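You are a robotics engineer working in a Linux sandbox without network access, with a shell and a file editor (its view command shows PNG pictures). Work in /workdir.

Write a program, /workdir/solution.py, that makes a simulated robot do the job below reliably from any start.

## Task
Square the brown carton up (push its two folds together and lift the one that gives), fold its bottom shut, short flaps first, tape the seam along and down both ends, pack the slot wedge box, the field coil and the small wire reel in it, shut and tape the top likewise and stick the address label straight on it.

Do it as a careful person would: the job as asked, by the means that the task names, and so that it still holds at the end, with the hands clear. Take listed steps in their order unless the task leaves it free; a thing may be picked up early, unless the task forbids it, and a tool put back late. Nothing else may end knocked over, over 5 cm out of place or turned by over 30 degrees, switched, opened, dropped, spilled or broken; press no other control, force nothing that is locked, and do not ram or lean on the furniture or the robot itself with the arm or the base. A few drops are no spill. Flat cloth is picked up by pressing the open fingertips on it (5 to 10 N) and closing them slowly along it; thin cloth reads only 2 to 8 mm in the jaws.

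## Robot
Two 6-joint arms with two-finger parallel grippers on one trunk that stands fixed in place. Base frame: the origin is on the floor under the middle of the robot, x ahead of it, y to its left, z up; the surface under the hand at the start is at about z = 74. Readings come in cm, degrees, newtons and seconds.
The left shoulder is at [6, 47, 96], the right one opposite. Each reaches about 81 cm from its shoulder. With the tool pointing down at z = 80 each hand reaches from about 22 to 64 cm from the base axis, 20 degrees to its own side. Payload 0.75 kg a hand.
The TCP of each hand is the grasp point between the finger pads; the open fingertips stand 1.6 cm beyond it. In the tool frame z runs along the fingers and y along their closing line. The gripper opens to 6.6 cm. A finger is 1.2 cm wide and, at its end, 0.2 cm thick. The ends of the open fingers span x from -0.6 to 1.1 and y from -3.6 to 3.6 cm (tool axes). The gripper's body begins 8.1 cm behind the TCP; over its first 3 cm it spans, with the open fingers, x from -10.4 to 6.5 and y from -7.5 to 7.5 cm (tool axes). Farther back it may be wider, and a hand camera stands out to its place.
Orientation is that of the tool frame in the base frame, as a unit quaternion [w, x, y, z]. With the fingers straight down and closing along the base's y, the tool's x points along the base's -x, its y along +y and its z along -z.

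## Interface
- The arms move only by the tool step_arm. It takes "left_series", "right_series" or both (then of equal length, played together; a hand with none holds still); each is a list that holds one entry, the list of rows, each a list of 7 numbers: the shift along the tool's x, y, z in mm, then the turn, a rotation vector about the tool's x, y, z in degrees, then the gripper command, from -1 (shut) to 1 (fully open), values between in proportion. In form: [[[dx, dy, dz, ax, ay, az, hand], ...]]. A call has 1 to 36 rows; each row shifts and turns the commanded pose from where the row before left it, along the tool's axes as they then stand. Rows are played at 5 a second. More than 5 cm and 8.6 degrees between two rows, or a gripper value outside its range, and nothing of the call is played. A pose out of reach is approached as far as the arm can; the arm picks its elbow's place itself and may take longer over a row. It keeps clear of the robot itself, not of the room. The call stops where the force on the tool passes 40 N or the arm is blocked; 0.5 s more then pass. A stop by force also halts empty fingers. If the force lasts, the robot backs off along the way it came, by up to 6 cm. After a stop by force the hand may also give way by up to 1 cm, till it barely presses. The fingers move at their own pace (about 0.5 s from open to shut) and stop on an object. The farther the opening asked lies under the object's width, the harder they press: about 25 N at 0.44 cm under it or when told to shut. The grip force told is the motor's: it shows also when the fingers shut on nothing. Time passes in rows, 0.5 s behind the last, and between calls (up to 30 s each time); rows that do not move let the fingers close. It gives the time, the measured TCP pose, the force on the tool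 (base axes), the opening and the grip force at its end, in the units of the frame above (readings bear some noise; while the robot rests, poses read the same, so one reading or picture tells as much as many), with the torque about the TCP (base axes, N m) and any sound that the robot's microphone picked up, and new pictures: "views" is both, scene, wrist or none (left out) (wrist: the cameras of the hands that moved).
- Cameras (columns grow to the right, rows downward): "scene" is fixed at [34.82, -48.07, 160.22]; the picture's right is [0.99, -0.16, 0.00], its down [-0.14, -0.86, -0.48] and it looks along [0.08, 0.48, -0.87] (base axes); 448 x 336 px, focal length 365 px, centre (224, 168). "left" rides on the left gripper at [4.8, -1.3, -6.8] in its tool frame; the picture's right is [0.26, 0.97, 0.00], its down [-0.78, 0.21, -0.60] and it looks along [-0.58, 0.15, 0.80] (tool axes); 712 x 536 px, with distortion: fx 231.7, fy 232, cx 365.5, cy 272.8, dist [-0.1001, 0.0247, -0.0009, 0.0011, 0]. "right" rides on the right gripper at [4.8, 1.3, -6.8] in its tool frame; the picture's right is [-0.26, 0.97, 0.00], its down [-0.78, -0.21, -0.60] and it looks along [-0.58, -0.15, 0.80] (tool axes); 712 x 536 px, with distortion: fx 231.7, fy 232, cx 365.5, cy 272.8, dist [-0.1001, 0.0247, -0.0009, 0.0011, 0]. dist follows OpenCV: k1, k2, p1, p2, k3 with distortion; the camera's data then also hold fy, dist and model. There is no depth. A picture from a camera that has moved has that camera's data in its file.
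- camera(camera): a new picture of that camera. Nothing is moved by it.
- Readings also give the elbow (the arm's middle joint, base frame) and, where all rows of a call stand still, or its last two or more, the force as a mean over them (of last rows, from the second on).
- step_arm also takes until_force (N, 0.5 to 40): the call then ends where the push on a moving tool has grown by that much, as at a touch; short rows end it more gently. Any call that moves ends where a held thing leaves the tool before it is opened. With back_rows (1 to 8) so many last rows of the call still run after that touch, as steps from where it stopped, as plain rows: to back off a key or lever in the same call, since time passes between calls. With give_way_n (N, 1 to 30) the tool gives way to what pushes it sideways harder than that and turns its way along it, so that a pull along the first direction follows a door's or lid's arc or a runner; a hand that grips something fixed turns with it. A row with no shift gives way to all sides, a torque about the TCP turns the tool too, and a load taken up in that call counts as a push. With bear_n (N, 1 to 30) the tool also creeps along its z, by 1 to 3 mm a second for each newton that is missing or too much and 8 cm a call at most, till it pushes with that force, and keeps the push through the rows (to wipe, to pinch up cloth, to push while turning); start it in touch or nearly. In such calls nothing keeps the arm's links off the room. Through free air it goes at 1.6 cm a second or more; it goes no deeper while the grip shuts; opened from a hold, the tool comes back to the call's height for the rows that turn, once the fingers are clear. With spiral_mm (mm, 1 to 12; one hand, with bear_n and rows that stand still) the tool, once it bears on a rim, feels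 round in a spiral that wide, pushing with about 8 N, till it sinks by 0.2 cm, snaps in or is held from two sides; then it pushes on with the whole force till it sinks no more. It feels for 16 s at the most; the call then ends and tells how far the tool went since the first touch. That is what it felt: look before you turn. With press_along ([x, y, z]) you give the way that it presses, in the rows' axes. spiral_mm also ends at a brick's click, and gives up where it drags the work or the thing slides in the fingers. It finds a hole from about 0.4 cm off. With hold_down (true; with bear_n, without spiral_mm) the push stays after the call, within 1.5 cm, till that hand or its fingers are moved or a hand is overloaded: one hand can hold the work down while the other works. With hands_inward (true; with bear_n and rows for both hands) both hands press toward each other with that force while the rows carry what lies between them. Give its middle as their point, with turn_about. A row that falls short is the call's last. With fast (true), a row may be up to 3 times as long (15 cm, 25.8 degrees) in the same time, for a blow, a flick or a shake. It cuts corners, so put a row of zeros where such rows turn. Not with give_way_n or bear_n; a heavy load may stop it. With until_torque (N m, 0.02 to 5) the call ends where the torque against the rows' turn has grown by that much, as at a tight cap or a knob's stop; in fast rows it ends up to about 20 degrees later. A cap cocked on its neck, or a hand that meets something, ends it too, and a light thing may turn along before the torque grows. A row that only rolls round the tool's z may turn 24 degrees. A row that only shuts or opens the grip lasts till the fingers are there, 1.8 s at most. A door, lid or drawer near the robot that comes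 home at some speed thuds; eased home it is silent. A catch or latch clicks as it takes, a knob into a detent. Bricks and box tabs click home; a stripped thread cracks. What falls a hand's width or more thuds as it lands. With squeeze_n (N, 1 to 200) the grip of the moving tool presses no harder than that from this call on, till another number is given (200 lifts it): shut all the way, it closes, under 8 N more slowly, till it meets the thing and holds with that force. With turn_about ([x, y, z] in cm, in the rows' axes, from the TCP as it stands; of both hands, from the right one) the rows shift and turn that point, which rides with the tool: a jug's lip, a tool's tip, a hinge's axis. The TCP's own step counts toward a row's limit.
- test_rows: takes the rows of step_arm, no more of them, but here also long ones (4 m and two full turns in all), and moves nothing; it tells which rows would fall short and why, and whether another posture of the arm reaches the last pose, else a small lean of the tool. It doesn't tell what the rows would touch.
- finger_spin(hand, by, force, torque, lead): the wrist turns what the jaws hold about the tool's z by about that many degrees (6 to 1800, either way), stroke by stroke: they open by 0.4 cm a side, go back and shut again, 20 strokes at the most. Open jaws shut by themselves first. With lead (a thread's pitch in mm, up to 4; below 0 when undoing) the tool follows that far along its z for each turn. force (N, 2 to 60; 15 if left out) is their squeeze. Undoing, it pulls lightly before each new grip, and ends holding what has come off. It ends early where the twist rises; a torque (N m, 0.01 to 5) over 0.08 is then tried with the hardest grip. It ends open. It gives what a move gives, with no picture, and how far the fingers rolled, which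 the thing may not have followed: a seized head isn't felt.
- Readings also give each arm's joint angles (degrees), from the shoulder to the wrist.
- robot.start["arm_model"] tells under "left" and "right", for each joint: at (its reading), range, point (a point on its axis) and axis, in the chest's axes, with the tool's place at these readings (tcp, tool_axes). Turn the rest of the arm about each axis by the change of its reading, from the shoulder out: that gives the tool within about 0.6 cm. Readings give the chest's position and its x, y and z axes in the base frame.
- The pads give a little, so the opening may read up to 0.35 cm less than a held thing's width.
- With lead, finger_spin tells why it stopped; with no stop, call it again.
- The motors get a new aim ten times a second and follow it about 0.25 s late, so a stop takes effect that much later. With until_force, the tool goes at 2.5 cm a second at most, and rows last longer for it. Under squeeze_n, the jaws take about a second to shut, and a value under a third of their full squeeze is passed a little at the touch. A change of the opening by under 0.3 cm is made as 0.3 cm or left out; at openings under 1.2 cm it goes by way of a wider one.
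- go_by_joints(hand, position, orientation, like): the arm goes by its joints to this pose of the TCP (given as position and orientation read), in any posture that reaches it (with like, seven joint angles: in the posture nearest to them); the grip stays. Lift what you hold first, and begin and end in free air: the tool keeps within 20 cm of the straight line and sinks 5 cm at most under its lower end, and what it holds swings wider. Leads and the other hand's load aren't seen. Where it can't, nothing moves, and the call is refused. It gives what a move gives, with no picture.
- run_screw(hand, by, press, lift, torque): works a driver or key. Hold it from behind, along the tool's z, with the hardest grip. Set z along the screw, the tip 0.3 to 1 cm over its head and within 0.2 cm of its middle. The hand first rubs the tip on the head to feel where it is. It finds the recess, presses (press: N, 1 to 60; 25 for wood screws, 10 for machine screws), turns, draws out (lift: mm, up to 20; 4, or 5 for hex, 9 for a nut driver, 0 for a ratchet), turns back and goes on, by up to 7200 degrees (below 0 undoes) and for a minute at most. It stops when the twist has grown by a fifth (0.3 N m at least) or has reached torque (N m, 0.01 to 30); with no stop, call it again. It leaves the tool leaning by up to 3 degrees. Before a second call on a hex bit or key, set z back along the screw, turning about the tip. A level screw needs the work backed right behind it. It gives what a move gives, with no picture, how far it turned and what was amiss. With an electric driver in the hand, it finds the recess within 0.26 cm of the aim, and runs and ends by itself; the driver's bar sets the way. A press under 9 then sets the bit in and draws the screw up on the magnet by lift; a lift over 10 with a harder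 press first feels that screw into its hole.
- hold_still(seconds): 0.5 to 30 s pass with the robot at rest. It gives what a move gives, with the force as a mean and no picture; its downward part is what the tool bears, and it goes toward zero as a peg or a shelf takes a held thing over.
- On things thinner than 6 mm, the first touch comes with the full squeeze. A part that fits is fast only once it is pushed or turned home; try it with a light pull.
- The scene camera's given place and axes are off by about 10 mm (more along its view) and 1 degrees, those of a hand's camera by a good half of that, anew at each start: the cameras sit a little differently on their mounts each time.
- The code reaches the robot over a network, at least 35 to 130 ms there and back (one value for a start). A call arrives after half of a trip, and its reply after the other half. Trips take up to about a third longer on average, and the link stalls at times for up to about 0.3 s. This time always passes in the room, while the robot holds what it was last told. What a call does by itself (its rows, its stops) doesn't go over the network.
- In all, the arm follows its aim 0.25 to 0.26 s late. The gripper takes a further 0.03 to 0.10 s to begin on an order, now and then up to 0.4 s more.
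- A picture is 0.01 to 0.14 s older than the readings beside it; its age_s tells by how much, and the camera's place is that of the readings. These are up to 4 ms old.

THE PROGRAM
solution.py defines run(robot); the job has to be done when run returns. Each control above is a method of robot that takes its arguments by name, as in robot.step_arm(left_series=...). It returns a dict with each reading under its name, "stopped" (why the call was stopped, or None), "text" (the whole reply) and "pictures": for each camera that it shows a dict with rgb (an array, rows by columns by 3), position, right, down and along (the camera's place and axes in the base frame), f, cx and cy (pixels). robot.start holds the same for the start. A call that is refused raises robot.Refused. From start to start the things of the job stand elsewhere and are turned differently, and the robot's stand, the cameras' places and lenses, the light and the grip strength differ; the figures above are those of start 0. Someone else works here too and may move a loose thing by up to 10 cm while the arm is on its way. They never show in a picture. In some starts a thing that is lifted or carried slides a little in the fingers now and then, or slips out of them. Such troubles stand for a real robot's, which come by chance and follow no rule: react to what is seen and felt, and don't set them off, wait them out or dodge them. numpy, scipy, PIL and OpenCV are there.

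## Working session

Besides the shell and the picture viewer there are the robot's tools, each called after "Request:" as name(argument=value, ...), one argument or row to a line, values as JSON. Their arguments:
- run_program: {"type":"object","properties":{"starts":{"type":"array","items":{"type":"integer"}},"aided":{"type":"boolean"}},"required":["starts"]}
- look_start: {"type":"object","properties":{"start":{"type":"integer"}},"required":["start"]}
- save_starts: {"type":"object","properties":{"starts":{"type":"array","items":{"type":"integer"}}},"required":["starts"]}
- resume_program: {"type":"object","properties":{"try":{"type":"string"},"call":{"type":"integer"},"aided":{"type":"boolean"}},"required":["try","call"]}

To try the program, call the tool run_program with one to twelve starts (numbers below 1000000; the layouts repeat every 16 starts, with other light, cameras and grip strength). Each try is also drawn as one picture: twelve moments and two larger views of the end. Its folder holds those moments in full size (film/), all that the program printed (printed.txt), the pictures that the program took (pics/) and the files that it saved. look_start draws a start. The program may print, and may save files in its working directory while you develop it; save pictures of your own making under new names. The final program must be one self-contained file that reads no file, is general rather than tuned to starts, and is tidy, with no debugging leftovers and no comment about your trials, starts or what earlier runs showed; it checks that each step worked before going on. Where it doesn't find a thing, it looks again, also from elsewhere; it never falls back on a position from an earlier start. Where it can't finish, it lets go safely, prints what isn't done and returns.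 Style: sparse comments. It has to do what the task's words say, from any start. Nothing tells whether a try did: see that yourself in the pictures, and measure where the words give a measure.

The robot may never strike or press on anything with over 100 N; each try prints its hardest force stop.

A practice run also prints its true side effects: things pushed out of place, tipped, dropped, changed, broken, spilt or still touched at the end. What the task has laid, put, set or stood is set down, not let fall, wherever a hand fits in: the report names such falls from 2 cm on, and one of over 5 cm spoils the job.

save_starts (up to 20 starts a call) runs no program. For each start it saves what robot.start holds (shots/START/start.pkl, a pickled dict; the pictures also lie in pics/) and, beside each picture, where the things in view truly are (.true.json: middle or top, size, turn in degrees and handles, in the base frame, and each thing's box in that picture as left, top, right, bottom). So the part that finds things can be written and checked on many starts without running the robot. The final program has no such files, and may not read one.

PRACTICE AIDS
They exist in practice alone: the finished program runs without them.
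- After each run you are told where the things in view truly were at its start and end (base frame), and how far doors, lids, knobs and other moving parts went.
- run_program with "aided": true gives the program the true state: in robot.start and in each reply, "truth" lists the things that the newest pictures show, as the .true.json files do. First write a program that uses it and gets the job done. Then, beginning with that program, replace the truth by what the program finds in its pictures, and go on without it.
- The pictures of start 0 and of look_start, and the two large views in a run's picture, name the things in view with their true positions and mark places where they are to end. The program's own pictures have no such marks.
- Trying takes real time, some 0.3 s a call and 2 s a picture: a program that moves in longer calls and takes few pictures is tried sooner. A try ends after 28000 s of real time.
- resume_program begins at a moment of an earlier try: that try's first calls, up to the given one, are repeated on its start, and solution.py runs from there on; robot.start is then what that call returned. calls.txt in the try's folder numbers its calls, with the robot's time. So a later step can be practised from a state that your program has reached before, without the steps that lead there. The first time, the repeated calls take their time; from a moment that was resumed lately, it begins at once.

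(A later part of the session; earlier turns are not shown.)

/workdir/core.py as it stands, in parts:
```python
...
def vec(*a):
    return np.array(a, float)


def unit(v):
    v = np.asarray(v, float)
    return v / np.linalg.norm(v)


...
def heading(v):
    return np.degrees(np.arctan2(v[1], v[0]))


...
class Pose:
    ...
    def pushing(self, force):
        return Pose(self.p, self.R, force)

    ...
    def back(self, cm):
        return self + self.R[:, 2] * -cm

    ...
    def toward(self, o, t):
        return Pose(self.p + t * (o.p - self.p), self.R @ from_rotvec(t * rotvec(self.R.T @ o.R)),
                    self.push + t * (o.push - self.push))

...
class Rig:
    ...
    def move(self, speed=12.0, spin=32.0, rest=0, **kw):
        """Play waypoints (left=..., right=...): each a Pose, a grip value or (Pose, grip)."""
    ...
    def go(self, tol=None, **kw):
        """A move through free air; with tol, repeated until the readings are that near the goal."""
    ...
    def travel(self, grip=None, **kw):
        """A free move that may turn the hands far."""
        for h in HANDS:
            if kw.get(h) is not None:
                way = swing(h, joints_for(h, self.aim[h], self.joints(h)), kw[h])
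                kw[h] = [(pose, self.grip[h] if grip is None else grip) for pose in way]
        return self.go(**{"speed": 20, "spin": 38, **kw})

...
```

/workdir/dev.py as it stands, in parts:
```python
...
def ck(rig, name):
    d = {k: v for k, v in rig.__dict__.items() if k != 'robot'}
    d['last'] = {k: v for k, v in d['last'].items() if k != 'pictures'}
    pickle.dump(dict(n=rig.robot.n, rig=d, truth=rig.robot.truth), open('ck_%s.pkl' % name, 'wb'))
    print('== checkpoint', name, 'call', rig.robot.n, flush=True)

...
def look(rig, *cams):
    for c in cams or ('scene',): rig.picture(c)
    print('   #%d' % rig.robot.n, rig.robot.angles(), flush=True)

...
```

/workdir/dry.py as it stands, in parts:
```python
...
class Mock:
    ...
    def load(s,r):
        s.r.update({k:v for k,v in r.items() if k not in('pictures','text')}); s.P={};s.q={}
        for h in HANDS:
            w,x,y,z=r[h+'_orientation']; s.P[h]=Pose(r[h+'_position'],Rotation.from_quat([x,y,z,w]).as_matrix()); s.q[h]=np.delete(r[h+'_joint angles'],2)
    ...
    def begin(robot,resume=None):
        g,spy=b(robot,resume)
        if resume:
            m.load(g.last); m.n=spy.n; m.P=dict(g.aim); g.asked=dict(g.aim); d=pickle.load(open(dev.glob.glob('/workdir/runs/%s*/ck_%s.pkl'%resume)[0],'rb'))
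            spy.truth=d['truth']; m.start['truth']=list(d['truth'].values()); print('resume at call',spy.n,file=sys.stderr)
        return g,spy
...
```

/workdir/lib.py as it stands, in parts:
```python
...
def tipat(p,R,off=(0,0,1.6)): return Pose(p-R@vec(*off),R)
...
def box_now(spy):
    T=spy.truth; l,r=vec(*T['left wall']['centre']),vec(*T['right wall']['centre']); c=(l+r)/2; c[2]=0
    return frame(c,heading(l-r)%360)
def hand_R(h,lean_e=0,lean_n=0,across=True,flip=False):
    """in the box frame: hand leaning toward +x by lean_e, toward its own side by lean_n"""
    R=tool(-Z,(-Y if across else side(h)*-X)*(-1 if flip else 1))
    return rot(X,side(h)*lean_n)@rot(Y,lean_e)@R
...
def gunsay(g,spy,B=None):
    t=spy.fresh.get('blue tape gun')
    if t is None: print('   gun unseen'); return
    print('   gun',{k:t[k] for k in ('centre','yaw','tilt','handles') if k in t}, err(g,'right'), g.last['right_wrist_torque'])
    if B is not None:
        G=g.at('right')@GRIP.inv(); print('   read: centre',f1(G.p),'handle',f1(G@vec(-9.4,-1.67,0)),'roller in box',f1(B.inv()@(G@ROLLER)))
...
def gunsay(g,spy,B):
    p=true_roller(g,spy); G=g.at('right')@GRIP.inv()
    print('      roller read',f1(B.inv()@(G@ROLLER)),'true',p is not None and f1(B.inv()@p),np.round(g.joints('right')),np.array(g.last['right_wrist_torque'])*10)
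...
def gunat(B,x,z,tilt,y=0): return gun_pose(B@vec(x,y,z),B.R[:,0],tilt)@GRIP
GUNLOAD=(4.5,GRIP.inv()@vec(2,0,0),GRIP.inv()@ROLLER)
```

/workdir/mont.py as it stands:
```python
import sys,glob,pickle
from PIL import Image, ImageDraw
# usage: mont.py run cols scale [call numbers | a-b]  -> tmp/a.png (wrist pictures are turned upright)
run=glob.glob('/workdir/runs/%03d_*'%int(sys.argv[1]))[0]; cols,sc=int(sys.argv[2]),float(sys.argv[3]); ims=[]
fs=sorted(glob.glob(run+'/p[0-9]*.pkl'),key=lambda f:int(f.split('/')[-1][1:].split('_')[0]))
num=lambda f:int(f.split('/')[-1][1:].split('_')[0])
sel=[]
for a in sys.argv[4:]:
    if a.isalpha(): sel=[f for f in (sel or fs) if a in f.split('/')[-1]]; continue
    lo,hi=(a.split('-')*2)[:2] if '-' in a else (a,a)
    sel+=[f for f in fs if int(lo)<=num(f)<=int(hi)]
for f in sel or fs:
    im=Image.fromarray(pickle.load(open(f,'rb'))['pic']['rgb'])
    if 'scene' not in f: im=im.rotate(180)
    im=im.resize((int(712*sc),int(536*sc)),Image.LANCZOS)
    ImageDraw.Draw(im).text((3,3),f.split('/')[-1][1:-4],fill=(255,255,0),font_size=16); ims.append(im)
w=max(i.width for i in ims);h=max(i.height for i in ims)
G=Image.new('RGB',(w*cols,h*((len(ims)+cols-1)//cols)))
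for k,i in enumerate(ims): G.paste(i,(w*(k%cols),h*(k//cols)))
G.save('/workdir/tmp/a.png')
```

Request:
resume_program(
  try="042_start8",
  call=145,
  aided=true,
)

```text
start 8: the program ran to its end; ended at 202 s after 39 calls; force stops 0; side effects: pk carton back bottom is still touched; pk gun is still touched; picture: runs/043_start8/film.png
truly, at the start (base frame, cm): brown carton middle [46.4, 6.7, 74.2], turned -86.0 degrees; slot wedge box middle [42.7, 32.4, 76.1], turned -86.0 degrees; brown carton inside top [42.0, 6.4, 81.8], turned -86.0 degrees; field coil middle [51.3, 37.8, 76.2], turned -86.0 degrees; small wire reel middle [52.0, 28.0, 76.5], turned -86.0 degrees; address label middle [35.3, -33.2, 81.5], turned -82.0 degrees; packing board middle [47.5, 32.7, 74.3], turned -86.0 degrees; brown carton back bottom flap middle [38.6, -8.8, 75.1], turned to 0.0 degrees (shut 90.0, open 0.0); brown carton back wall middle [47.5, -8.2, 75.1], turned to 178.0 degrees (shut 90.0, open 0.0); brown carton front bottom flap middle [37.6, 6.1, 74.2], turned to 0.0 degrees (shut 90.0, open 0.0); brown carton left bottom flap middle [37.8, 9.2, 74.8], turned to 0.0 degrees (shut 90.0, open 0.0); brown carton left wall middle [46.2, 9.8, 74.8], turned to 2.0 degrees (shut 90.0, open 0.0); label feeder middle [38.6, -32.7, 77.7], turned -82.0 degrees; brown carton back top flap middle [56.4, -7.6, 75.1], turned to 0.0 degrees (shut 90.0, open 0.0); brown carton left top flap middle [54.7, 10.4, 74.8], turned to 0.0 degrees (shut 90.0, open 0.0); brown carton front top flap middle [55.3, 7.4, 74.2], turned to 0.0 degrees (shut 90.0, open 0.0)
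truly, at the end (base frame, cm): brown carton middle [32.3, -9.8, 86.6], turned -35.0 degrees; slot wedge box middle [44.6, 35.0, 76.1], turned -96.0 degrees; brown carton inside top [36.7, -3.5, 91.1], turned -35.0 degrees; field coil middle [54.0, 38.8, 76.2], turned -96.0 degrees; small wire reel middle [53.0, 29.1, 76.5], turned -97.0 degrees; address label middle [35.3, -33.2, 81.5], turned -82.0 degrees; brown carton back bottom flap middle [39.3, -0.6, 91.7], turned to 90.3 degrees (shut 90.0, open 0.0); brown carton back wall middle [41.5, 2.5, 86.6], turned to 91.6 degrees (shut 90.0, open 0.0); brown carton right bottom flap middle [42.6, -7.5, 91.2], turned to 92.2 degrees (shut 90.0, open 0.0); blue tape gun middle [22.8, 4.9, 113.2], turned -31.0 degrees; brown carton front bottom flap middle [34.5, -6.7, 91.7], turned to 90.3 degrees (shut 90.0, open 0.0); brown carton left bottom flap middle [31.2, 0.3, 91.1], turned to 92.6 degrees (shut 90.0, open 0.0); brown carton right wall middle [45.6, -9.8, 86.6], turned to 88.4 degrees (shut 90.0, open 0.0); brown carton left wall middle [28.2, 2.5, 86.6], turned to 88.4 degrees (shut 90.0, open 0.0); brown carton front top flap middle [32.4, -9.7, 77.8], turned to 2.0 degrees (shut 90.0, open 0.0); label feeder middle [38.6, -32.7, 77.7], turned -82.0 degrees
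truly, parts that move: brown carton back bottom flap turns from 90 (shut) to 0 (open) degrees: 0 at the start, 0 to 90.4 on the way, 90.3 at the end; brown carton back wall turns from 90 (shut) to 0 (open) degrees: 178 at the start, 91.5 to 178 on the way, 91.6 at the end; brown carton front bottom flap turns from 90 (shut) to 0 (open) degrees: 0 at the start, 0 to 90.5 on the way, 90.3 at the end; brown carton left bottom flap turns from 90 (shut) to 0 (open) degrees: 0 at the start, 0 to 93.9 on the way, 92.6 at the end; brown carton left wall turns from 90 (shut) to 0 (open) degrees: 2 at the start, 2 to 88.5 on the way, 88.4 at the end; brown carton back top flap turns from 90 (shut) to 0 (open) degrees: 0 at the start, -1.3 to 1.2 on the way, -0.2 at the end; brown carton left top flap turns from 90 (shut) to 0 (open) degrees: 0 at the start, 0 to 0 on the way, 0 at the end; brown carton front top flap turns from 90 (shut) to 0 (open) degrees: 0 at the start, 0 to 3.9 on the way, 2 at the end
er read [9.6 -0.2 89.9] true [12.0 -0.2 91.2] [ 95.  37.  57. -64.  80.  30.] [ 2.5  7.1 -2.6]
#170 mv t=193.0 | R[18.7 10.1 101.5] F[-3 3 2] w2.2
   #171 babf=90.1 baw=91.5 frbf=90.4 frtf=2 lebf=92.6 lew=88.5 ribf=92.2 riw=88.5 | carton [32.3 -9.8 86.6] yaw -35 tilt 90 pe gun [20.8 7.5 100.2] yaw -32 tilt 96
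      roller read [9.4 -0.4 86.0] true [11.9 -0.3 87.3] [ 95.  38.  63. -65.  76.  36.] [ 2.5  6.3 -2.8]
== checkpoint b call 171
#172 mv t=194.4 | R[20.6 8.6 102.8] F[-4 25 -4] w2.2
   #173 babf=90.1 baw=91.5 frbf=90.4 frtf=2 lebf=92.6 ribf=92.2 riw=88.5 | carton [32.3 -9.8 86.6] yaw -35 tilt 90 pe gun [22.5 6.2 100.7] yaw -32 tilt 95
      roller read [9.7 -0.4 85.4] true [12.0 -0.2 86.7] [ 92.  31.  69. -60.  70.  39.] [ 2.8  2.8 -1.2]
#174 mv t=195.6 | R[22.0 7.5 104.2] F[-4 22 -2] w2.2
   #175 babf=90.2 baw=91.5 frbf=90.4 frtf=2 lebf=92.6 ribf=92.2 riw=88.5 | carton [32.3 -9.8 86.6] yaw -35 tilt 90 pe gun [23.7 5.4 101.4] yaw -31 tilt 94
      roller read [10.2 -0.5 85.6] true [12.4 -0.3 86.8] [ 89.  25.  74. -55.  64.  39.] [ 2.5  3.6 -1.2]
#176 mv t=196.6 | R[23.4 6.4 105.3] F[-3 20 -3] w2.2
   #177 babf=90.2 baw=91.5 frbf=90.4 frtf=2 lebf=92.6 ribf=92.2 riw=88.5 | carton [32.3 -9.8 86.6] yaw -35 tilt 90 pe gun [24.9 4.6 101.9] yaw -30 tilt 94
      roller read [10.6 -0.5 85.8] true [12.6 -0.4 87.0] [ 86.  21.  77. -50.  59.  39.] [ 3.3  4.  -1.1]
#178 mv t=197.8 | R[25.0 5.3 106.3] F[-3 21 0] w2.2
   #179 babf=90.2 baw=91.5 frbf=90.4 frtf=2 lebf=92.6 ribf=92.2 riw=88.5 | carton [32.3 -9.8 86.6] yaw -35 tilt 90 pe gun [26.1 3.6 102.3] yaw -29 tilt 93
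      roller read [11.2 -0.8 86.2] true [12.9 -0.3 87.3] [ 82.  17.  80. -44.  54.  38.] [ 3.   4.1 -2.5]
#180 mv t=199.4 | R[19.9 8.1 106.7] F[0 -16 -8] w2.2
   #181 babf=90.3 baw=91.6 frbf=90.3 frtf=2 lebf=92.6 lew=88.4 ribf=92.2 riw=88.4 | carton [32.3 -9.8 86.6] yaw -35 tilt 90 pe gun [21.3 6.2 103.1] yaw -30 tilt 93
      roller read [15.3 0.1 86.9] true [17.3 0.5 88.1] [ 89.  22.  72. -47.  62.  38.] [3.5 3.5 2. ]
#182 mv t=202.3 | R[21.5 7.0 117.1] F[-2 -18 -13] w2.2
   #183 babf=90.3 baw=91.6 frbf=90.3 frtf=2 lebf=92.6 lew=88.4 ribf=92.2 riw=88.4 | carton [32.3 -9.8 86.6] yaw -35 tilt 90 pe gun [22.8 5.0 113.2] yaw -31 tilt 93
      roller read [15.0 0.0 97.0] true [16.6 0.9 98.2] [ 86.  22.  52. -37.  74.  23.] [ 3.6 -0.2  1. ]
   #184 babf=90.3 baw=91.6 frbf=90.3 frtf=2 lebf=92.6 lew=88.4 ribf=92.2 riw=88.4 | carton [32.3 -9.8 86.6] yaw -35 tilt 90 pe gun [22.8 5.0 113.2] yaw -31 tilt 93
```

```bash
cd /workdir; grep -v "^#.*camera" runs/043_start8/printed.txt | cut -c1-220 | sed 's/baw=[0-9.]* //; s/lebf.*riw=[0-9.]* //' | head -42; python3 mont.py 43 4 0.55 145-190
```

```text
[36.8 -3.7  0. ] 144.52466797179
#146 mv t=162.1 | R[51.3 -13.6 106.4] F[18 9 -1] w2.2
#147 mv t=164.9 | R[48.6 -11.4 111.8] F[0 -5 -11] w2.2 heard: rip
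   #148 babf=85.4 frbf=90.4 frtf=3.7 | carton [32.2 -9.9 86.6] yaw -35 tilt 90 pe gun [49.5 -12.9 106.1] yaw -26 tilt 91
      roller read [-11.1 -0.4 91.6] true [-12.2 0.2 91.5] [ 34.  12.  74.  19.  53. -30.] [-1.2 -7.7  0. ]
#149 mv t=166.5 | R[47.7 -10.8 114.9] F[4 2 -9] w2.2
   #150 babf=85.4 frbf=90.4 frtf=3.7 | carton [32.2 -9.9 86.6] yaw -35 tilt 90 pe gun [48.5 -12.2 109.0] yaw -15 tilt 91
      roller read [-9.4 -0.5 94.7] true [-10.2 -0.0 94.6] [ 36.  12.  68.  17.  58. -23.] [3.  0.2 0. ]
#151 mv t=167.6 | R[47.7 -11.0 113.2] F[15 10 6] w2.2 heard: rip
   #152 babf=90.4 frbf=90.4 frtf=3.9 | carton [32.2 -9.9 86.6] yaw -35 tilt 90 pe gun [48.4 -12.4 107.4] yaw -25 tilt 91
      roller read [-9.8 -0.2 93.1] true [-10.4 0.2 92.9] [ 36.  12.  72.  16.  54. -23.] [0.6 3.5 1. ]
#153 mv t=169.9 | R[41.8 -7.0 113.0] F[11 11 5] w2.2 heard: rip
   #154 babf=90.1 frbf=90.5 frtf=3.9 | carton [32.2 -9.9 86.6] yaw -35 tilt 90 pe gun [43.0 -8.6 107.8] yaw -26 tilt 91
      roller read [-4.7 0.1 92.7] true [-5.3 -0.0 93.0] [ 48.   7.  78.   1.  50. -10.] [-0.1  1.7  0.4]
#155 mv t=171.7 | L[31.5 0.5 97.0] F[5 -14 -1] w6.6
   #156 babf=90 frbf=90.5 frtf=3.2 | carton [32.2 -9.9 86.6] yaw -35 tilt 90 pe gun [42.9 -8.6 107.8] yaw -25 tilt 91
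#157 mv t=173.3 | L[38.6 10.3 97.2] F[7 -10 0] w6.6
#158 mv t=178.3 | L[45.3 5.0 97.3] F[-18 13 -4] w6.6
#159 mv t=181.5 | R[31.1 0.4 112.1] F[-4 -15 -11] w2.2 heard: rip
   #160 babf=90 frbf=90.5 frtf=2 | carton [32.3 -9.8 86.6] yaw -35 tilt 90 pe gun [33.0 -1.4 108.2] yaw -26 tilt 93
      roller read [3.5 0.4 91.9] true [3.7 -0.4 93.2] [ 71.  10.  78. -31.  55.  18.] [4.3 2.2 1.7]
#161 mv t=185.5 | R[18.5 8.9 108.5] F[2 -20 -8] w2.2 heard: snap
   #162 babf=90 frbf=90.4 frtf=2 | carton [32.3 -9.8 86.6] yaw -35 tilt 90 pe gun [21.1 6.5 106.7] yaw -28 tilt 95
      roller read [10.9 0.6 91.4] true [12.3 -0.3 93.2] [ 94.  31.  59. -57.  77.  28.] [3.4 4.1 2.3]
#163 mv t=186.7 | L[41.3 -0.6 96.3] F[-10 8 -1] w6.6
#164 mv t=188.5 | L[41.4 -0.4 94.3] F[-7 6 23] w6.5
   #165 babf=90 frbf=90.4 frtf=2 | carton [32.3 -9.8 86.6] yaw -35 tilt 90 pe gun [21.1 6.5 106.8] yaw -28 tilt 95
== checkpoint a call 165
#166 mv t=190.3 | R[16.9 10.8 106.9] F[0 -1 1] w2.2
   #167 babf=90 frbf=90.4 frtf=2 | carton [32.3 -9.8 86.6] yaw -35 tilt 90 pe gun [19.5 8.0 105.9] yaw -28 tilt 96
      roller read [11.3 -0.1 91.4] true [12.8 -0.7 93.3] [ 97.  38.  52. -63.  82.  27.] [1.9 4.6 0.5]
#168 mv t=191.3 | R[18.4 10.2 105.3] F[-5 28 -2] w2.2
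   #169 babf=90.1 frbf=90.4 frtf=2 | carton [32.3 -9.8 86.6] yaw -35 tilt 90 pe gun [20.6 7.4 104.1] yaw -33 tilt 95
      roller read [9.6 -0.2 89.9] true [12.0 -0.2 91.2] [ 95.  37.  57. -64.  80.  30.] [ 2.5  7.1 -2.6]
#170 mv t=193.0 | R[18.7 10.1 101.5] F[-3 3 2] w2.2
   #171 babf=90.1 frbf=90.4 frtf=2 | carton [32.3 -9.8 86.6] yaw -35 tilt 90 pe gun [20.8 7.5 100.2] yaw -32 tilt 96
      roller read [9.4 -0.4 86.0] true [11.9 -0.3 87.3] [ 95.  38.  63. -65.  76.  36.] [ 2.5  6.3 -2.8]
== checkpoint b call 171
#172 mv t=194.4 | R[20.6 8.6 102.8] F[-4 25 -4] w2.2
   #173 babf=90.1 frbf=90.4 frtf=2 | carton [32.3 -9.8 86.6] yaw -35 tilt 90 pe gun [22.5 6.2 100.7] yaw -32 tilt 95
      roller read [9.7 -0.4 85.4] true [12.0 -0.2 86.7] [ 92.  31.  69. -60.  70.  39.] [ 2.8  2.8 -1.2]
#174 mv t=195.6 | R[22.0 7.5 104.2] F[-4 22 -2] w2.2
```

View /workdir/tmp/a.png

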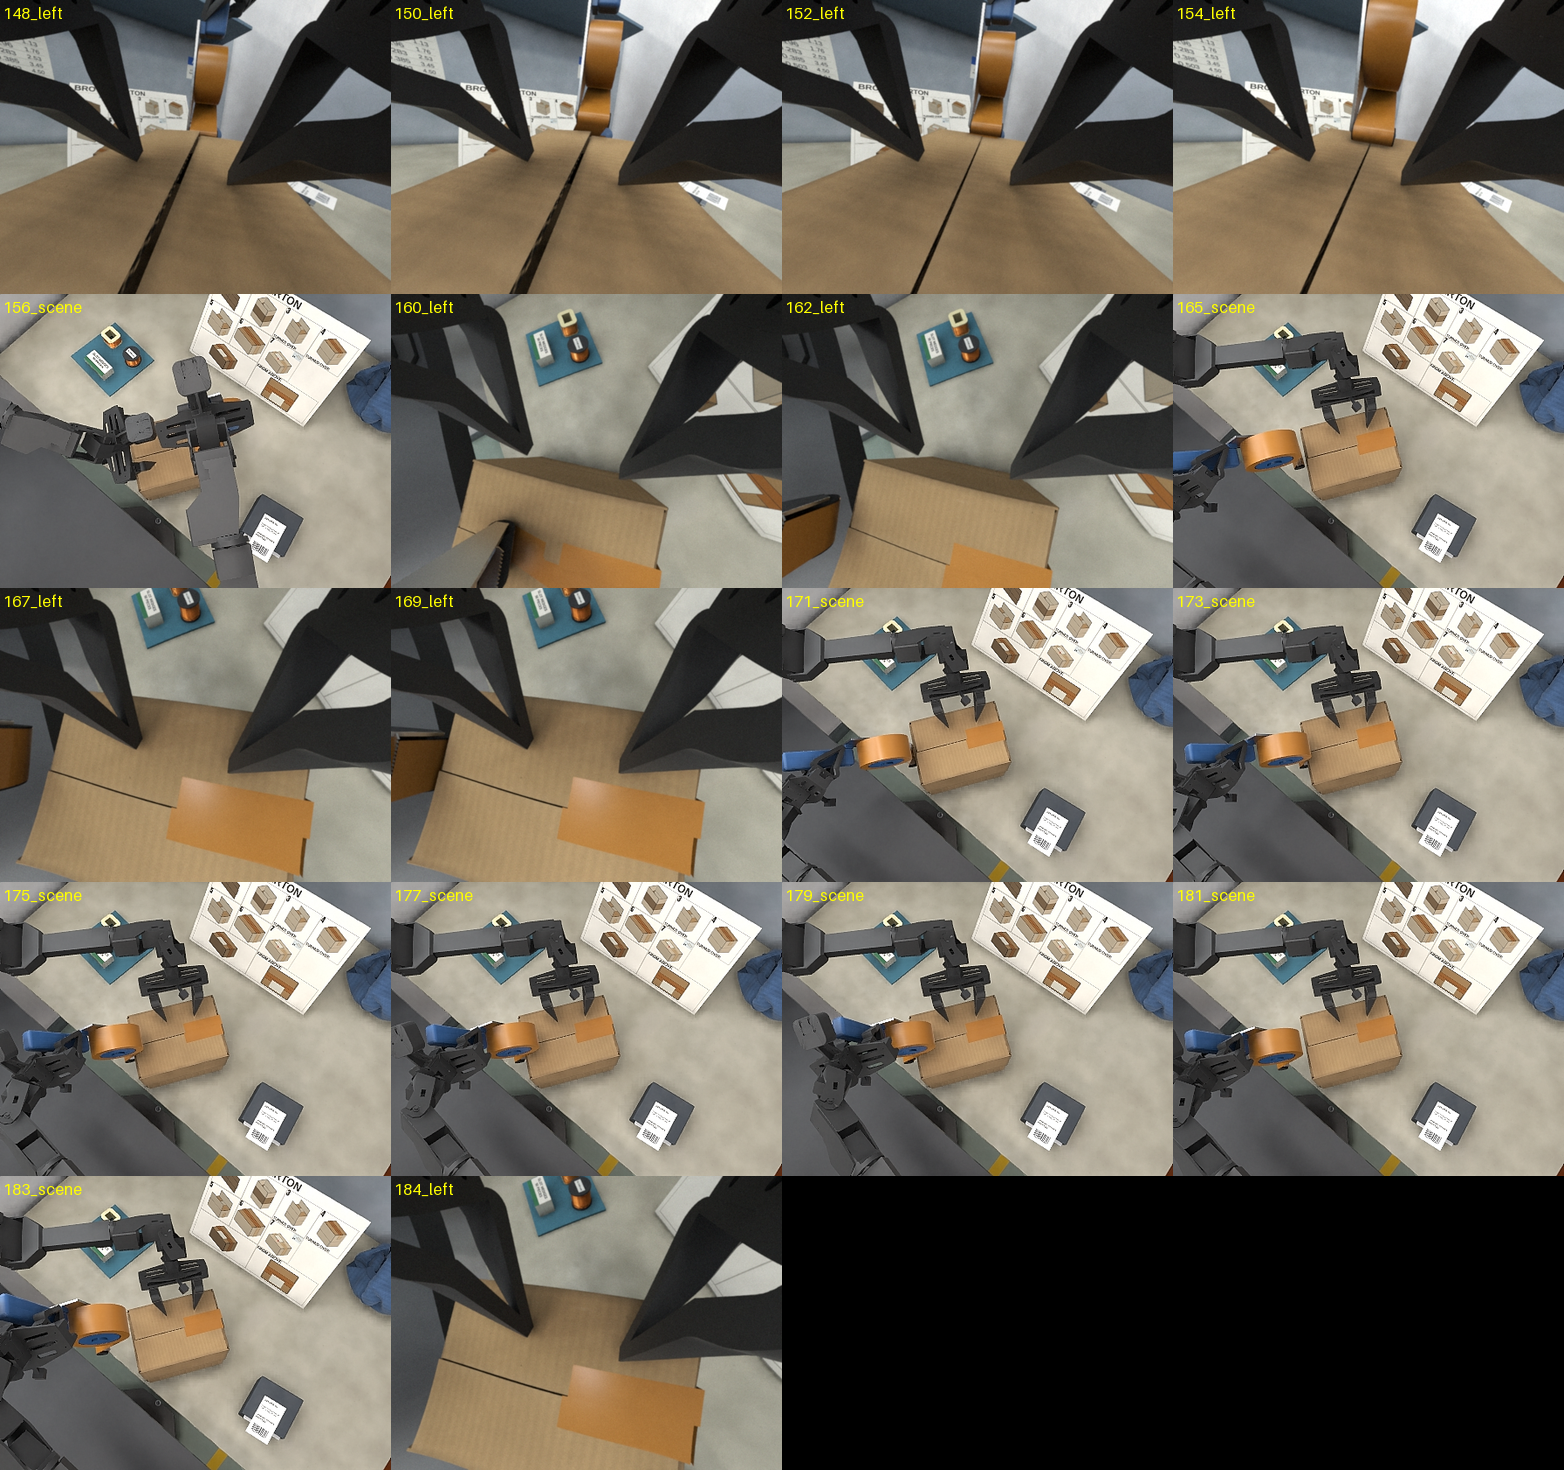

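```bash
cd /workdir; cp exp.py e043.py
cat > exp.py <<EOF
from lib import *
def run(robot):
    g,spy=begin(robot,('042','a')); top=91.9; g.load['right']=GUNLOAD
    B=box_now(spy); print(B.p,heading(B.R[:,0]))
    def G(x,z,t,fx=0,fz=0): return gunat(B,x,top+z,t,-.3).pushing(B.R@vec(fx,0,-fz))
    def step(*P,cam='left',bear=None,**k):
        if bear is not None:
            R=g.aim['right'].toward(P[-1],.5).R; k.update(bear_n=float(np.linalg.norm(bear)),press_along=[float(v) for v in R.T@B.R@unit(bear)])
        g.move(right=list(P),speed=5,**k); look(g,cam); gunsay(g,spy,B)
    g.go(right=[G(-15,0,0),G(-14,-5.5,0)],tol=.4)
    step(G(-11.7,-5.5,0),G(-11.7,-5.5,0,7),G(-11.7,0,0,7))
    step(G(-11.5,2,0,4),G(-10.6,2.8,0,2),G(-9.5,1.4,0,0,7))
    step(G(-4,1.2,5,0,7),bear=(0,0,-6)); print(g.last['text'])
    g.go(left=[g.aim['left'].pushing(0*Z),g.aim['left'].back(5).pushing(0*Z)])
    def H(z,F=0,n=-4.8): return (B@tipat(vec(-2,n,top+z),hand_R('left',0,35,across=False,flip=True))).pushing(-F*Z)
    g.go(left=g.aim['left']+B.R@vec(0,-12,0))
    g.travel(left=H(4,n=-9))
    ck(g,'a')
    for x,t in ((-1,15),(2,25),(5,35),(8,45)): step(G(x,1.2,t,0,7),bear=(0,0,-6))
    ck(g,'b')
EOF
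python3 dry.py 8
```

```text
dry ok: calls 164 rows 94resume at call 145
```

Request:
resume_program(
  try="042_start8",
  call=145,
  aided=true,
)

```text
start 8: the program ran to its end; ended at 186 s after 18 calls; force stops 0; side effects: pk carton left is still touched; pk carton left top is still touched; pk gun is still touched; picture: runs/044_start8/film.png
truly, at the start (base frame, cm): brown carton middle [46.4, 6.7, 74.2], turned -86.0 degrees; slot wedge box middle [42.7, 32.4, 76.1], turned -86.0 degrees; brown carton inside top [42.0, 6.4, 81.8], turned -86.0 degrees; field coil middle [51.3, 37.8, 76.2], turned -86.0 degrees; small wire reel middle [52.0, 28.0, 76.5], turned -86.0 degrees; address label middle [35.3, -33.2, 81.5], turned -82.0 degrees; packing board middle [47.5, 32.7, 74.3], turned -86.0 degrees; brown carton back bottom flap middle [38.6, -8.8, 75.1], turned to 0.0 degrees (shut 90.0, open 0.0); brown carton back wall middle [47.5, -8.2, 75.1], turned to 178.0 degrees (shut 90.0, open 0.0); brown carton front bottom flap middle [37.6, 6.1, 74.2], turned to 0.0 degrees (shut 90.0, open 0.0); brown carton left bottom flap middle [37.8, 9.2, 74.8], turned to 0.0 degrees (shut 90.0, open 0.0); brown carton left wall middle [46.2, 9.8, 74.8], turned to 2.0 degrees (shut 90.0, open 0.0); label feeder middle [38.6, -32.7, 77.7], turned -82.0 degrees; brown carton back top flap middle [56.4, -7.6, 75.1], turned to 0.0 degrees (shut 90.0, open 0.0); brown carton left top flap middle [54.7, 10.4, 74.8], turned to 0.0 degrees (shut 90.0, open 0.0); brown carton front top flap middle [55.3, 7.4, 74.2], turned to 0.0 degrees (shut 90.0, open 0.0)
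truly, at the end (base frame, cm): brown carton middle [28.0, -0.9, 86.6], turned -10.0 degrees; slot wedge box middle [44.6, 35.0, 76.1], turned -96.0 degrees; brown carton inside top [29.4, 6.7, 91.1], turned -10.0 degrees; field coil middle [54.0, 38.8, 76.2], turned -96.0 degrees; small wire reel middle [53.0, 29.1, 76.5], turned -97.0 degrees; address label middle [35.3, -33.2, 81.5], turned -82.0 degrees; blue tape gun middle [32.8, 1.8, 100.6], turned -33.0 degrees; brown carton right bottom flap middle [35.8, 5.3, 91.2], turned to 92.1 degrees (shut 90.0, open 0.0); brown carton right wall middle [39.6, 4.8, 86.6], turned to 92.2 degrees (shut 90.0, open 0.0); brown carton front bottom flap middle [28.7, 2.9, 91.7], turned to 90.4 degrees (shut 90.0, open 0.0); brown carton back bottom flap middle [29.5, 10.6, 92.0], turned to 86.0 degrees (shut 90.0, open 0.0); brown carton left bottom flap middle [22.4, 8.1, 91.2], turned to 92.4 degrees (shut 90.0, open 0.0); brown carton back wall middle [30.2, 14.3, 86.6], turned to 87.8 degrees (shut 90.0, open 0.0); brown carton right top flap middle [39.5, 4.8, 78.2], turned to 1.2 degrees (shut 90.0, open 0.0); brown carton left wall middle [18.6, 8.7, 86.6], turned to 92.2 degrees (shut 90.0, open 0.0); brown carton front top flap middle [28.0, -0.9, 77.8], turned to -0.3 degrees (shut 90.0, open 0.0)
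truly, parts that move: brown carton back bottom flap turns from 90 (shut) to 0 (open) degrees: 0 at the start, 0 to 90.3 on the way, 86 at the end; brown carton back wall turns from 90 (shut) to 0 (open) degrees: 178 at the start, 87.6 to 178 on the way, 87.8 at the end; brown carton front bottom flap turns from 90 (shut) to 0 (open) degrees: 0 at the start, 0 to 90.5 on the way, 90.4 at the end; brown carton left bottom flap turns from 90 (shut) to 0 (open) degrees: 0 at the start, 0 to 93.8 on the way, 92.4 at the end; brown carton left wall turns from 90 (shut) to 0 (open) degrees: 2 at the start, 2 to 92.4 on the way, 92.2 at the end; brown carton back top flap turns from 90 (shut) to 0 (open) degrees: 0 at the start, -0.9 to 0 on the way, -0.8 at the end; brown carton left top flap turns from 90 (shut) to 0 (open) degrees: 0 at the start, 0 to 0 on the way, 0 at the end; brown carton front top flap turns from 90 (shut) to 0 (open) degrees: 0 at the start, -0.3 to 4 on the way, -0.3 at the end
 read [-9.4 0.6 91.6] true [-11.8 0.6 92.3] [ 45.   7.  81.  -1.  47. -15.] [-8.7 -5.8  0.9]
clock: 169.2
left_position: [34.02, -1.02, 93.46]
left_orientation: [0.288, 0.281, 0.91, -0.098]
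left_wrist_force: [-2.1, 4.0, 20.4]
left_wrist_torque: [-0.32, 0.09, -0.07]
left_gripper_width: 6.52
left_grasp_force: 0.0
left_joint angles: [65.7, 23.7, 0.0, 88.5, -27.0, 39.4, 48.1]
left_elbow: [13.2, 30.99, 121.08]
right_position: [43.87, -9.0, 111.99]
right_orientation: [0.371, -0.465, 0.798, 0.096]
right_wrist_force: [16.5, 5.6, 5.2]
right_wrist_torque: [-0.87, -0.58, 0.09]
right_gripper_width: 2.32
right_grasp_force: 32.9
right_joint angles: [45.3, 7.0, 0.0, 81.0, -0.6, 47.0, -15.0]
right_elbow: [12.72, -40.2, 125.1]
right joints allow a turn about the tool's z of: [180.0, -160.0]
chest position: [-0.01, -0.01, 95.99]
chest axes: [[1.0, 0.0, 0.0002], [0.0, 1.0, 0.0], [-0.0002, 0.0, 1.0]]
heard: rip
#153 mv t=171.0 | L[31.5 0.5 97.1] F[6 -12 -1] w6.6
#154 mv t=172.5 | L[38.6 10.5 97.1] F[7 -11 -0] w6.6
#155 mv t=177.6 | L[44.1 3.1 97.4] F[-18 15 -4] w6.6
== checkpoint a call 155
#156 mv t=179.6 | R[37.1 -3.6 110.0] F[3 -1 1] w2.2
   #157 babf=86.1 baw=91.1 frbf=90.4 lebf=92.5 ribf=92.2 ritf=1.2 riw=88.9 | carton [26.9 -2.8 87.7] yaw -22 tilt 90 pe gun [38.9 -5.3 105.5] yaw -25 tilt 93
      roller read [-2.7 -0.2 89.8] true [-2.7 -0.6 90.5] [ 60.   7.  86. -22.  45.   8.] [ 1.  -3.1  1.5]
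#158 mv t=181.6 | R[33.6 -0.8 107.2] F[6 -8 -2] w2.2
   #159 babf=86 baw=91.1 frbf=90.3 lebf=92.4 ribf=92.1 ritf=1.2 riw=88.9 | carton [27.0 -2.2 87.8] yaw -19 tilt 90 pe gun [36.0 -2.8 104.0] yaw -28 tilt 93
      roller read [-2.6 -0.0 88.0] true [-2.4 -1.2 89.4] [ 70.  11.  87. -44.  49.  23.] [ 0.1 -9.9  3.7]
#160 mv t=183.6 | R[30.9 2.0 104.3] F[12 -13 1] w2.3 heard: snap
   #161 babf=86 baw=87.6 frbf=90.3 lebf=92.4 lew=92.4 ribf=92.1 ritf=1.2 riw=92.4 | carton [27.3 -1.5 87.3] yaw -14 tilt 89 pe gun [33.6 -0.3 102.3] yaw -30 tilt 97
      roller read [-2.3 -0.5 86.8] true [-2.4 -1.6 89.0] [ 78.  19.  84. -58.  57.  33.] [  0.3 -16.1   4.8]
#162 mv t=185.9 | R[30.2 4.3 101.6] F[4 18 -3] w2.3 stopped in row 7 (right hand): the arm was blocked; the commanded pose is now the measured one
   #163 babf=86 baw=87.8 frbf=90.4 lebf=92.4 lew=92.2 ribf=92.1 ritf=1.2 riw=92.2 | carton [28.0 -0.9 86.6] yaw -10 tilt 90 pe gun [32.8 1.8 100.6] yaw -33 tilt 97
      roller read [-3.2 -1.0 86.2] true [-2.7 -2.4 88.7] [ 82.  29.  78. -66.  65.  35.] [-0.4 -4.3 -1.2]
== checkpoint b call 163
```

```bash
cd /workdir; cat > pr.sh <<'EOF'
#!/bin/bash
grep -v "^#.*camera" runs/0$1_*/printed.txt | cut -c1-260 | sed 's/baw=[0-9.]* //; s/[a-z][a-z]tf=[-0-9.]* //g; s/riw=[0-9.]* //' | sed -n "${2:-1},${3:-30}p"
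EOF
chmod +x pr.sh; ./pr.sh 44 1 42; python3 mont.py 44 4 0.5 152-190
```

```text
[36.8 -3.7  0. ] 144.52466797179
#146 mv t=162.1 | R[51.3 -13.6 106.4] F[18 9 -1] w2.2
#147 mv t=164.9 | R[48.6 -11.4 111.8] F[0 -5 -11] w2.2 heard: rip
   #148 babf=85.4 frbf=90.4 lebf=92.5 ribf=92.2 | carton [32.2 -9.9 86.6] yaw -35 tilt 90 pe gun [49.5 -12.9 106.1] yaw -26 tilt 91
      roller read [-11.1 -0.4 91.6] true [-12.2 0.2 91.5] [ 34.  12.  74.  19.  53. -30.] [-1.2 -7.7  0. ]
#149 mv t=166.9 | R[47.7 -11.2 113.2] F[13 9 4] w2.2
   #150 babf=90.3 frbf=90.4 lebf=92.5 ribf=92.2 | carton [32.2 -9.9 86.6] yaw -35 tilt 90 pe gun [48.4 -12.6 107.5] yaw -28 tilt 91
      roller read [-10.0 -0.0 93.0] true [-10.7 0.4 93.0] [ 36.  11.  73.  15.  54. -23.] [ 2.8 -0.1 -0.3]
#151 mv t=169.2 | R[43.9 -9.0 112.0] F[16 6 5] w2.3 heard: rip
   #152 babf=86.1 frbf=90.5 lebf=93.8 ribf=92.2 | carton [32.2 -9.9 86.6] yaw -35 tilt 90 pe gun [45.8 -11.0 107.3] yaw -33 tilt 90
      roller read [-9.4 0.6 91.6] true [-11.8 0.6 92.3] [ 45.   7.  81.  -1.  47. -15.] [-8.7 -5.8  0.9]
clock: 169.2
left_position: [34.02, -1.02, 93.46]
left_orientation: [0.288, 0.281, 0.91, -0.098]
left_wrist_force: [-2.1, 4.0, 20.4]
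left_wrist_torque: [-0.32, 0.09, -0.07]
left_gripper_width: 6.52
left_grasp_force: 0.0
left_joint angles: [65.7, 23.7, 0.0, 88.5, -27.0, 39.4, 48.1]
left_elbow: [13.2, 30.99, 121.08]
right_position: [43.87, -9.0, 111.99]
right_orientation: [0.371, -0.465, 0.798, 0.096]
right_wrist_force: [16.5, 5.6, 5.2]
right_wrist_torque: [-0.87, -0.58, 0.09]
right_gripper_width: 2.32
right_grasp_force: 32.9
right_joint angles: [45.3, 7.0, 0.0, 81.0, -0.6, 47.0, -15.0]
right_elbow: [12.72, -40.2, 125.1]
right joints allow a turn about the tool's z of: [180.0, -160.0]
chest position: [-0.01, -0.01, 95.99]
chest axes: [[1.0, 0.0, 0.0002], [0.0, 1.0, 0.0], [-0.0002, 0.0, 1.0]]
heard: rip
#153 mv t=171.0 | L[31.5 0.5 97.1] F[6 -12 -1] w6.6
#154 mv t=172.5 | L[38.6 10.5 97.1] F[7 -11 -0] w6.6
#155 mv t=177.6 | L[44.1 3.1 97.4] F[-18 15 -4] w6.6
== checkpoint a call 155
#156 mv t=179.6 | R[37.1 -3.6 110.0] F[3 -1 1] w2.2
   #157 babf=86.1 frbf=90.4 lebf=92.5 ribf=92.2 | carton [26.9 -2.8 87.7] yaw -22 tilt 90 pe gun [38.9 -5.3 105.5] yaw -25 tilt 93
      roller read [-2.7 -0.2 89.8] true [-2.7 -0.6 90.5] [ 60.   7.  86. -22.  45.   8.] [ 1.  -3.1  1.5]
#158 mv t=181.6 | R[33.6 -0.8 107.2] F[6 -8 -2] w2.2
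   #159 babf=86 frbf=90.3 lebf=92.4 ribf=92.1 | carton [27.0 -2.2 87.8] yaw -19 tilt 90 pe gun [36.0 -2.8 104.0] yaw -28 tilt 93
      roller read [-2.6 -0.0 88.0] true [-2.4 -1.2 89.4] [ 70.  11.  87. -44.  49.  23.] [ 0.1 -9.9  3.7]
```

View /workdir/tmp/a.png

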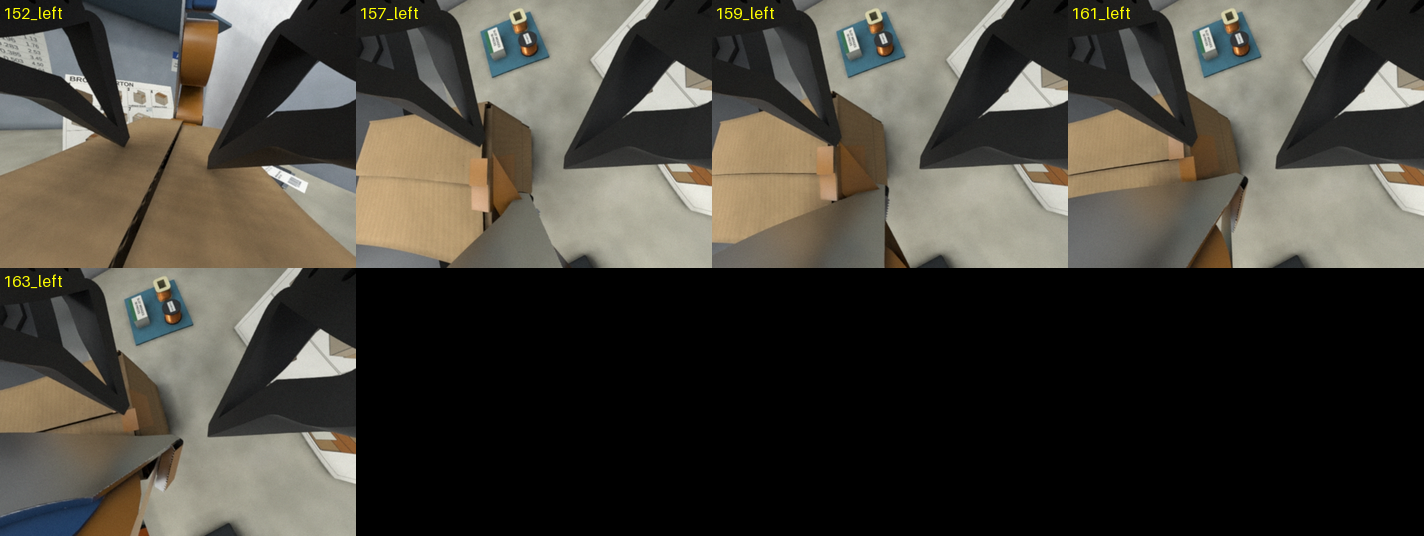

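```bash
cd /workdir; python3 - <<EOF
s=open('exp.py').read()
s=s.replace("G(-10.6,2.8,0,2),G(-9.5,1.4,0,0,7))","G(-10.3,3,0,2),G(-8,2.8,0,1),G(-7.5,1.2,0,1,7))").replace("; print(g.last['text'])","")
open('exp.py','w').write(s)
EOF
python3 dry.py 8
```

```text
dry ok: calls 164 rows 95resume at call 145
```

Request:
resume_program(
  try="042_start8",
  call=145,
  aided=true,
)

```text
start 8: the program ran to its end; ended at 186 s after 18 calls; force stops 0; side effects: pk gun is still touched; picture: runs/045_start8/film.png
truly, at the start (base frame, cm): brown carton middle [46.4, 6.7, 74.2], turned -86.0 degrees; slot wedge box middle [42.7, 32.4, 76.1], turned -86.0 degrees; brown carton inside top [42.0, 6.4, 81.8], turned -86.0 degrees; field coil middle [51.3, 37.8, 76.2], turned -86.0 degrees; small wire reel middle [52.0, 28.0, 76.5], turned -86.0 degrees; address label middle [35.3, -33.2, 81.5], turned -82.0 degrees; packing board middle [47.5, 32.7, 74.3], turned -86.0 degrees; brown carton back bottom flap middle [38.6, -8.8, 75.1], turned to 0.0 degrees (shut 90.0, open 0.0); brown carton back wall middle [47.5, -8.2, 75.1], turned to 178.0 degrees (shut 90.0, open 0.0); brown carton front bottom flap middle [37.6, 6.1, 74.2], turned to 0.0 degrees (shut 90.0, open 0.0); brown carton left bottom flap middle [37.8, 9.2, 74.8], turned to 0.0 degrees (shut 90.0, open 0.0); brown carton left wall middle [46.2, 9.8, 74.8], turned to 2.0 degrees (shut 90.0, open 0.0); label feeder middle [38.6, -32.7, 77.7], turned -82.0 degrees; brown carton back top flap middle [56.4, -7.6, 75.1], turned to 0.0 degrees (shut 90.0, open 0.0); brown carton left top flap middle [54.7, 10.4, 74.8], turned to 0.0 degrees (shut 90.0, open 0.0); brown carton front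 top flap middle [55.3, 7.4, 74.2], turned to 0.0 degrees (shut 90.0, open 0.0)
truly, at the end (base frame, cm): brown carton middle [32.3, -9.7, 86.6], turned -35.0 degrees; slot wedge box middle [44.6, 35.0, 76.1], turned -96.0 degrees; brown carton inside top [36.8, -3.4, 91.1], turned -35.0 degrees; field coil middle [54.0, 38.8, 76.2], turned -96.0 degrees; small wire reel middle [53.0, 29.1, 76.5], turned -97.0 degrees; address label middle [35.3, -33.2, 81.5], turned -82.0 degrees; brown carton back bottom flap middle [39.3, -0.5, 91.7], turned to 90.1 degrees (shut 90.0, open 0.0); blue tape gun middle [24.3, 5.4, 104.4], turned -30.0 degrees; brown carton back wall middle [41.5, 2.6, 86.6], turned to 91.5 degrees (shut 90.0, open 0.0); brown carton right bottom flap middle [42.6, -7.4, 91.2], turned to 92.2 degrees (shut 90.0, open 0.0); brown carton left bottom flap middle [31.3, 0.4, 91.1], turned to 93.4 degrees (shut 90.0, open 0.0); brown carton front bottom flap middle [34.5, -6.6, 91.7], turned to 90.5 degrees (shut 90.0, open 0.0); brown carton right wall middle [45.7, -9.7, 86.6], turned to 88.5 degrees (shut 90.0, open 0.0); brown carton left wall middle [28.2, 2.7, 86.6], turned to 88.5 degrees (shut 90.0, open 0.0); brown carton back top flap middle [41.5, 2.6, 77.8], turned to 0.6 degrees (shut 90.0, open 0.0); brown carton front top flap middle [32.4, -9.6, 77.8], turned to 1.7 degrees (shut 90.0, open 0.0)
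truly, parts that move: brown carton back bottom flap turns from 90 (shut) to 0 (open) degrees: 0 at the start, 0 to 90.1 on the way, 90.1 at the end; brown carton back wall turns from 90 (shut) to 0 (open) degrees: 178 at the start, 91.5 to 178 on the way, 91.5 at the end; brown carton front bottom flap turns from 90 (shut) to 0 (open) degrees: 0 at the start, 0 to 90.5 on the way, 90.5 at the end; brown carton left bottom flap turns from 90 (shut) to 0 (open) degrees: 0 at the start, 0 to 93.4 on the way, 93.4 at the end; brown carton left wall turns from 90 (shut) to 0 (open) degrees: 2 at the start, 2 to 88.5 on the way, 88.5 at the end; brown carton back top flap turns from 90 (shut) to 0 (open) degrees: 0 at the start, 0 to 0.6 on the way, 0.6 at the end; brown carton left top flap turns from 90 (shut) to 0 (open) degrees: 0 at the start, 0 to 0 on the way, 0 at the end; brown carton front top flap turns from 90 (shut) to 0 (open) degrees: 0 at the start, 0 to 3.9 on the way, 1.7 at the end
2.2 heard: rip
   #148 babf=85.4 baw=91.5 frbf=90.4 frtf=3.7 lebf=92.5 ribf=92.2 ritf=1.2 riw=88.5 | carton [32.2 -9.9 86.6] yaw -35 tilt 90 pe gun [49.5 -12.9 106.1] yaw -28 tilt 90
      roller read [-11.1 -0.3 91.7] true [-12.2 0.2 91.5] [ 35.  12.  74.  19.  53. -29.] [-2.2 -7.3  0. ]
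#149 mv t=167.5 | R[45.7 -9.7 113.2] F[13 10 7] w2.2 heard: rip
   #150 babf=90.1 baw=91.5 frbf=90.5 frtf=3.9 lebf=92.7 ribf=92.2 riw=88.5 | carton [32.2 -9.9 86.6] yaw -35 tilt 90 pe gun [46.4 -11.1 107.5] yaw -22 tilt 91
      roller read [-7.4 -0.1 93.0] true [-8.1 0.3 93.0] [ 39.  10.  75.  14.  53. -20.] [-1.7  3.5  0.5]
#151 mv t=169.3 | R[41.7 -7.0 113.0] F[11 10 7] w2.2 heard: rip
   #152 babf=90.1 baw=91.5 frbf=90.5 frtf=3.9 lebf=93.2 ribf=92.2 riw=88.5 | carton [32.2 -9.9 86.6] yaw -35 tilt 90 pe gun [42.9 -8.6 107.8] yaw -25 tilt 91
      roller read [-4.7 0.0 92.6] true [-5.2 0.1 93.0] [ 48.   7.  79.   1.  49. -10.] [-2.8  3.5  0.6]
#153 mv t=171.2 | L[31.5 0.5 97.1] F[5 -13 -2] w6.6
#154 mv t=172.7 | L[38.6 10.4 97.1] F[8 -11 -0] w6.6 heard: rip
#155 mv t=177.7 | L[44.2 3.2 97.2] F[-17 13 -4] w6.6
== checkpoint a call 155
#156 mv t=179.7 | R[36.2 -3.1 112.4] F[-3 -6 -3] w2.2 heard: rip
   #157 babf=90 baw=91.5 frbf=90.5 frtf=2.1 lebf=93.4 lew=88.5 ribf=92.2 riw=88.5 | carton [32.3 -9.7 86.6] yaw -35 tilt 90 pe gun [38.0 -4.8 108.1] yaw -25 tilt 93
      roller read [-1.4 -0.0 92.1] true [-1.4 -0.5 93.1] [ 61.   7.  82. -20.  49.   7.] [ 1.6 -0.5  0.9]
#158 mv t=181.7 | R[31.1 0.5 110.9] F[-1 -11 -1] w2.2 heard: rip
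   #159 babf=90 baw=91.5 frbf=90.5 frtf=1.7 lebf=93.4 lew=88.5 ribf=92.2 riw=88.5 | carton [32.3 -9.7 86.6] yaw -35 tilt 90 pe gun [33.6 -1.4 107.8] yaw -25 tilt 93
      roller read [0.5 -0.3 91.5] true [0.8 -1.1 93.1] [ 73.  10.  82. -41.  53.  19.] [-2.1 -4.7  2.3]
#160 mv t=183.7 | R[26.1 4.1 107.8] F[1 -12 4] w2.3 heard: rip
   #161 babf=90 baw=91.5 frbf=90.5 frtf=1.7 lebf=93.4 lew=88.5 ribf=92.2 riw=88.5 | carton [32.3 -9.7 86.6] yaw -35 tilt 90 pe gun [28.9 2.0 106.3] yaw -28 tilt 90
      roller read [2.9 -0.4 90.2] true [2.7 -1.2 93.1] [ 84.  18.  80. -55.  60.  28.] [-5.5 -9.7  3.1]
#162 mv t=185.9 | R[21.3 7.7 104.5] F[2 -12 6] w2.4 heard: rip
   #163 babf=90.1 baw=91.5 frbf=90.5 frtf=1.7 lebf=93.4 lew=88.5 ribf=92.2 riw=88.5 | carton [32.3 -9.7 86.6] yaw -35 tilt 90 pe gun [24.3 5.4 104.4] yaw -30 tilt 87
      roller read [5.6 -0.5 89.2] true [5.5 -1.2 93.2] [ 92.  28.  73. -64.  69.  30.] [ -8.1 -12.7   2.8]
== checkpoint b call 163
```

```bash
cd /workdir; ./pr.sh 45 5 12; python3 mont.py 45 3 0.6 150-190
```

```text
      roller read [-11.1 -0.3 91.7] true [-12.2 0.2 91.5] [ 35.  12.  74.  19.  53. -29.] [-2.2 -7.3  0. ]
#149 mv t=167.5 | R[45.7 -9.7 113.2] F[13 10 7] w2.2 heard: rip
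   #150 babf=90.1 frbf=90.5 lebf=92.7 ribf=92.2 | carton [32.2 -9.9 86.6] yaw -35 tilt 90 pe gun [46.4 -11.1 107.5] yaw -22 tilt 91
      roller read [-7.4 -0.1 93.0] true [-8.1 0.3 93.0] [ 39.  10.  75.  14.  53. -20.] [-1.7  3.5  0.5]
#151 mv t=169.3 | R[41.7 -7.0 113.0] F[11 10 7] w2.2 heard: rip
   #152 babf=90.1 frbf=90.5 lebf=93.2 ribf=92.2 | carton [32.2 -9.9 86.6] yaw -35 tilt 90 pe gun [42.9 -8.6 107.8] yaw -25 tilt 91
      roller read [-4.7 0.0 92.6] true [-5.2 0.1 93.0] [ 48.   7.  79.   1.  49. -10.] [-2.8  3.5  0.6]
#153 mv t=171.2 | L[31.5 0.5 97.1] F[5 -13 -2] w6.6
```

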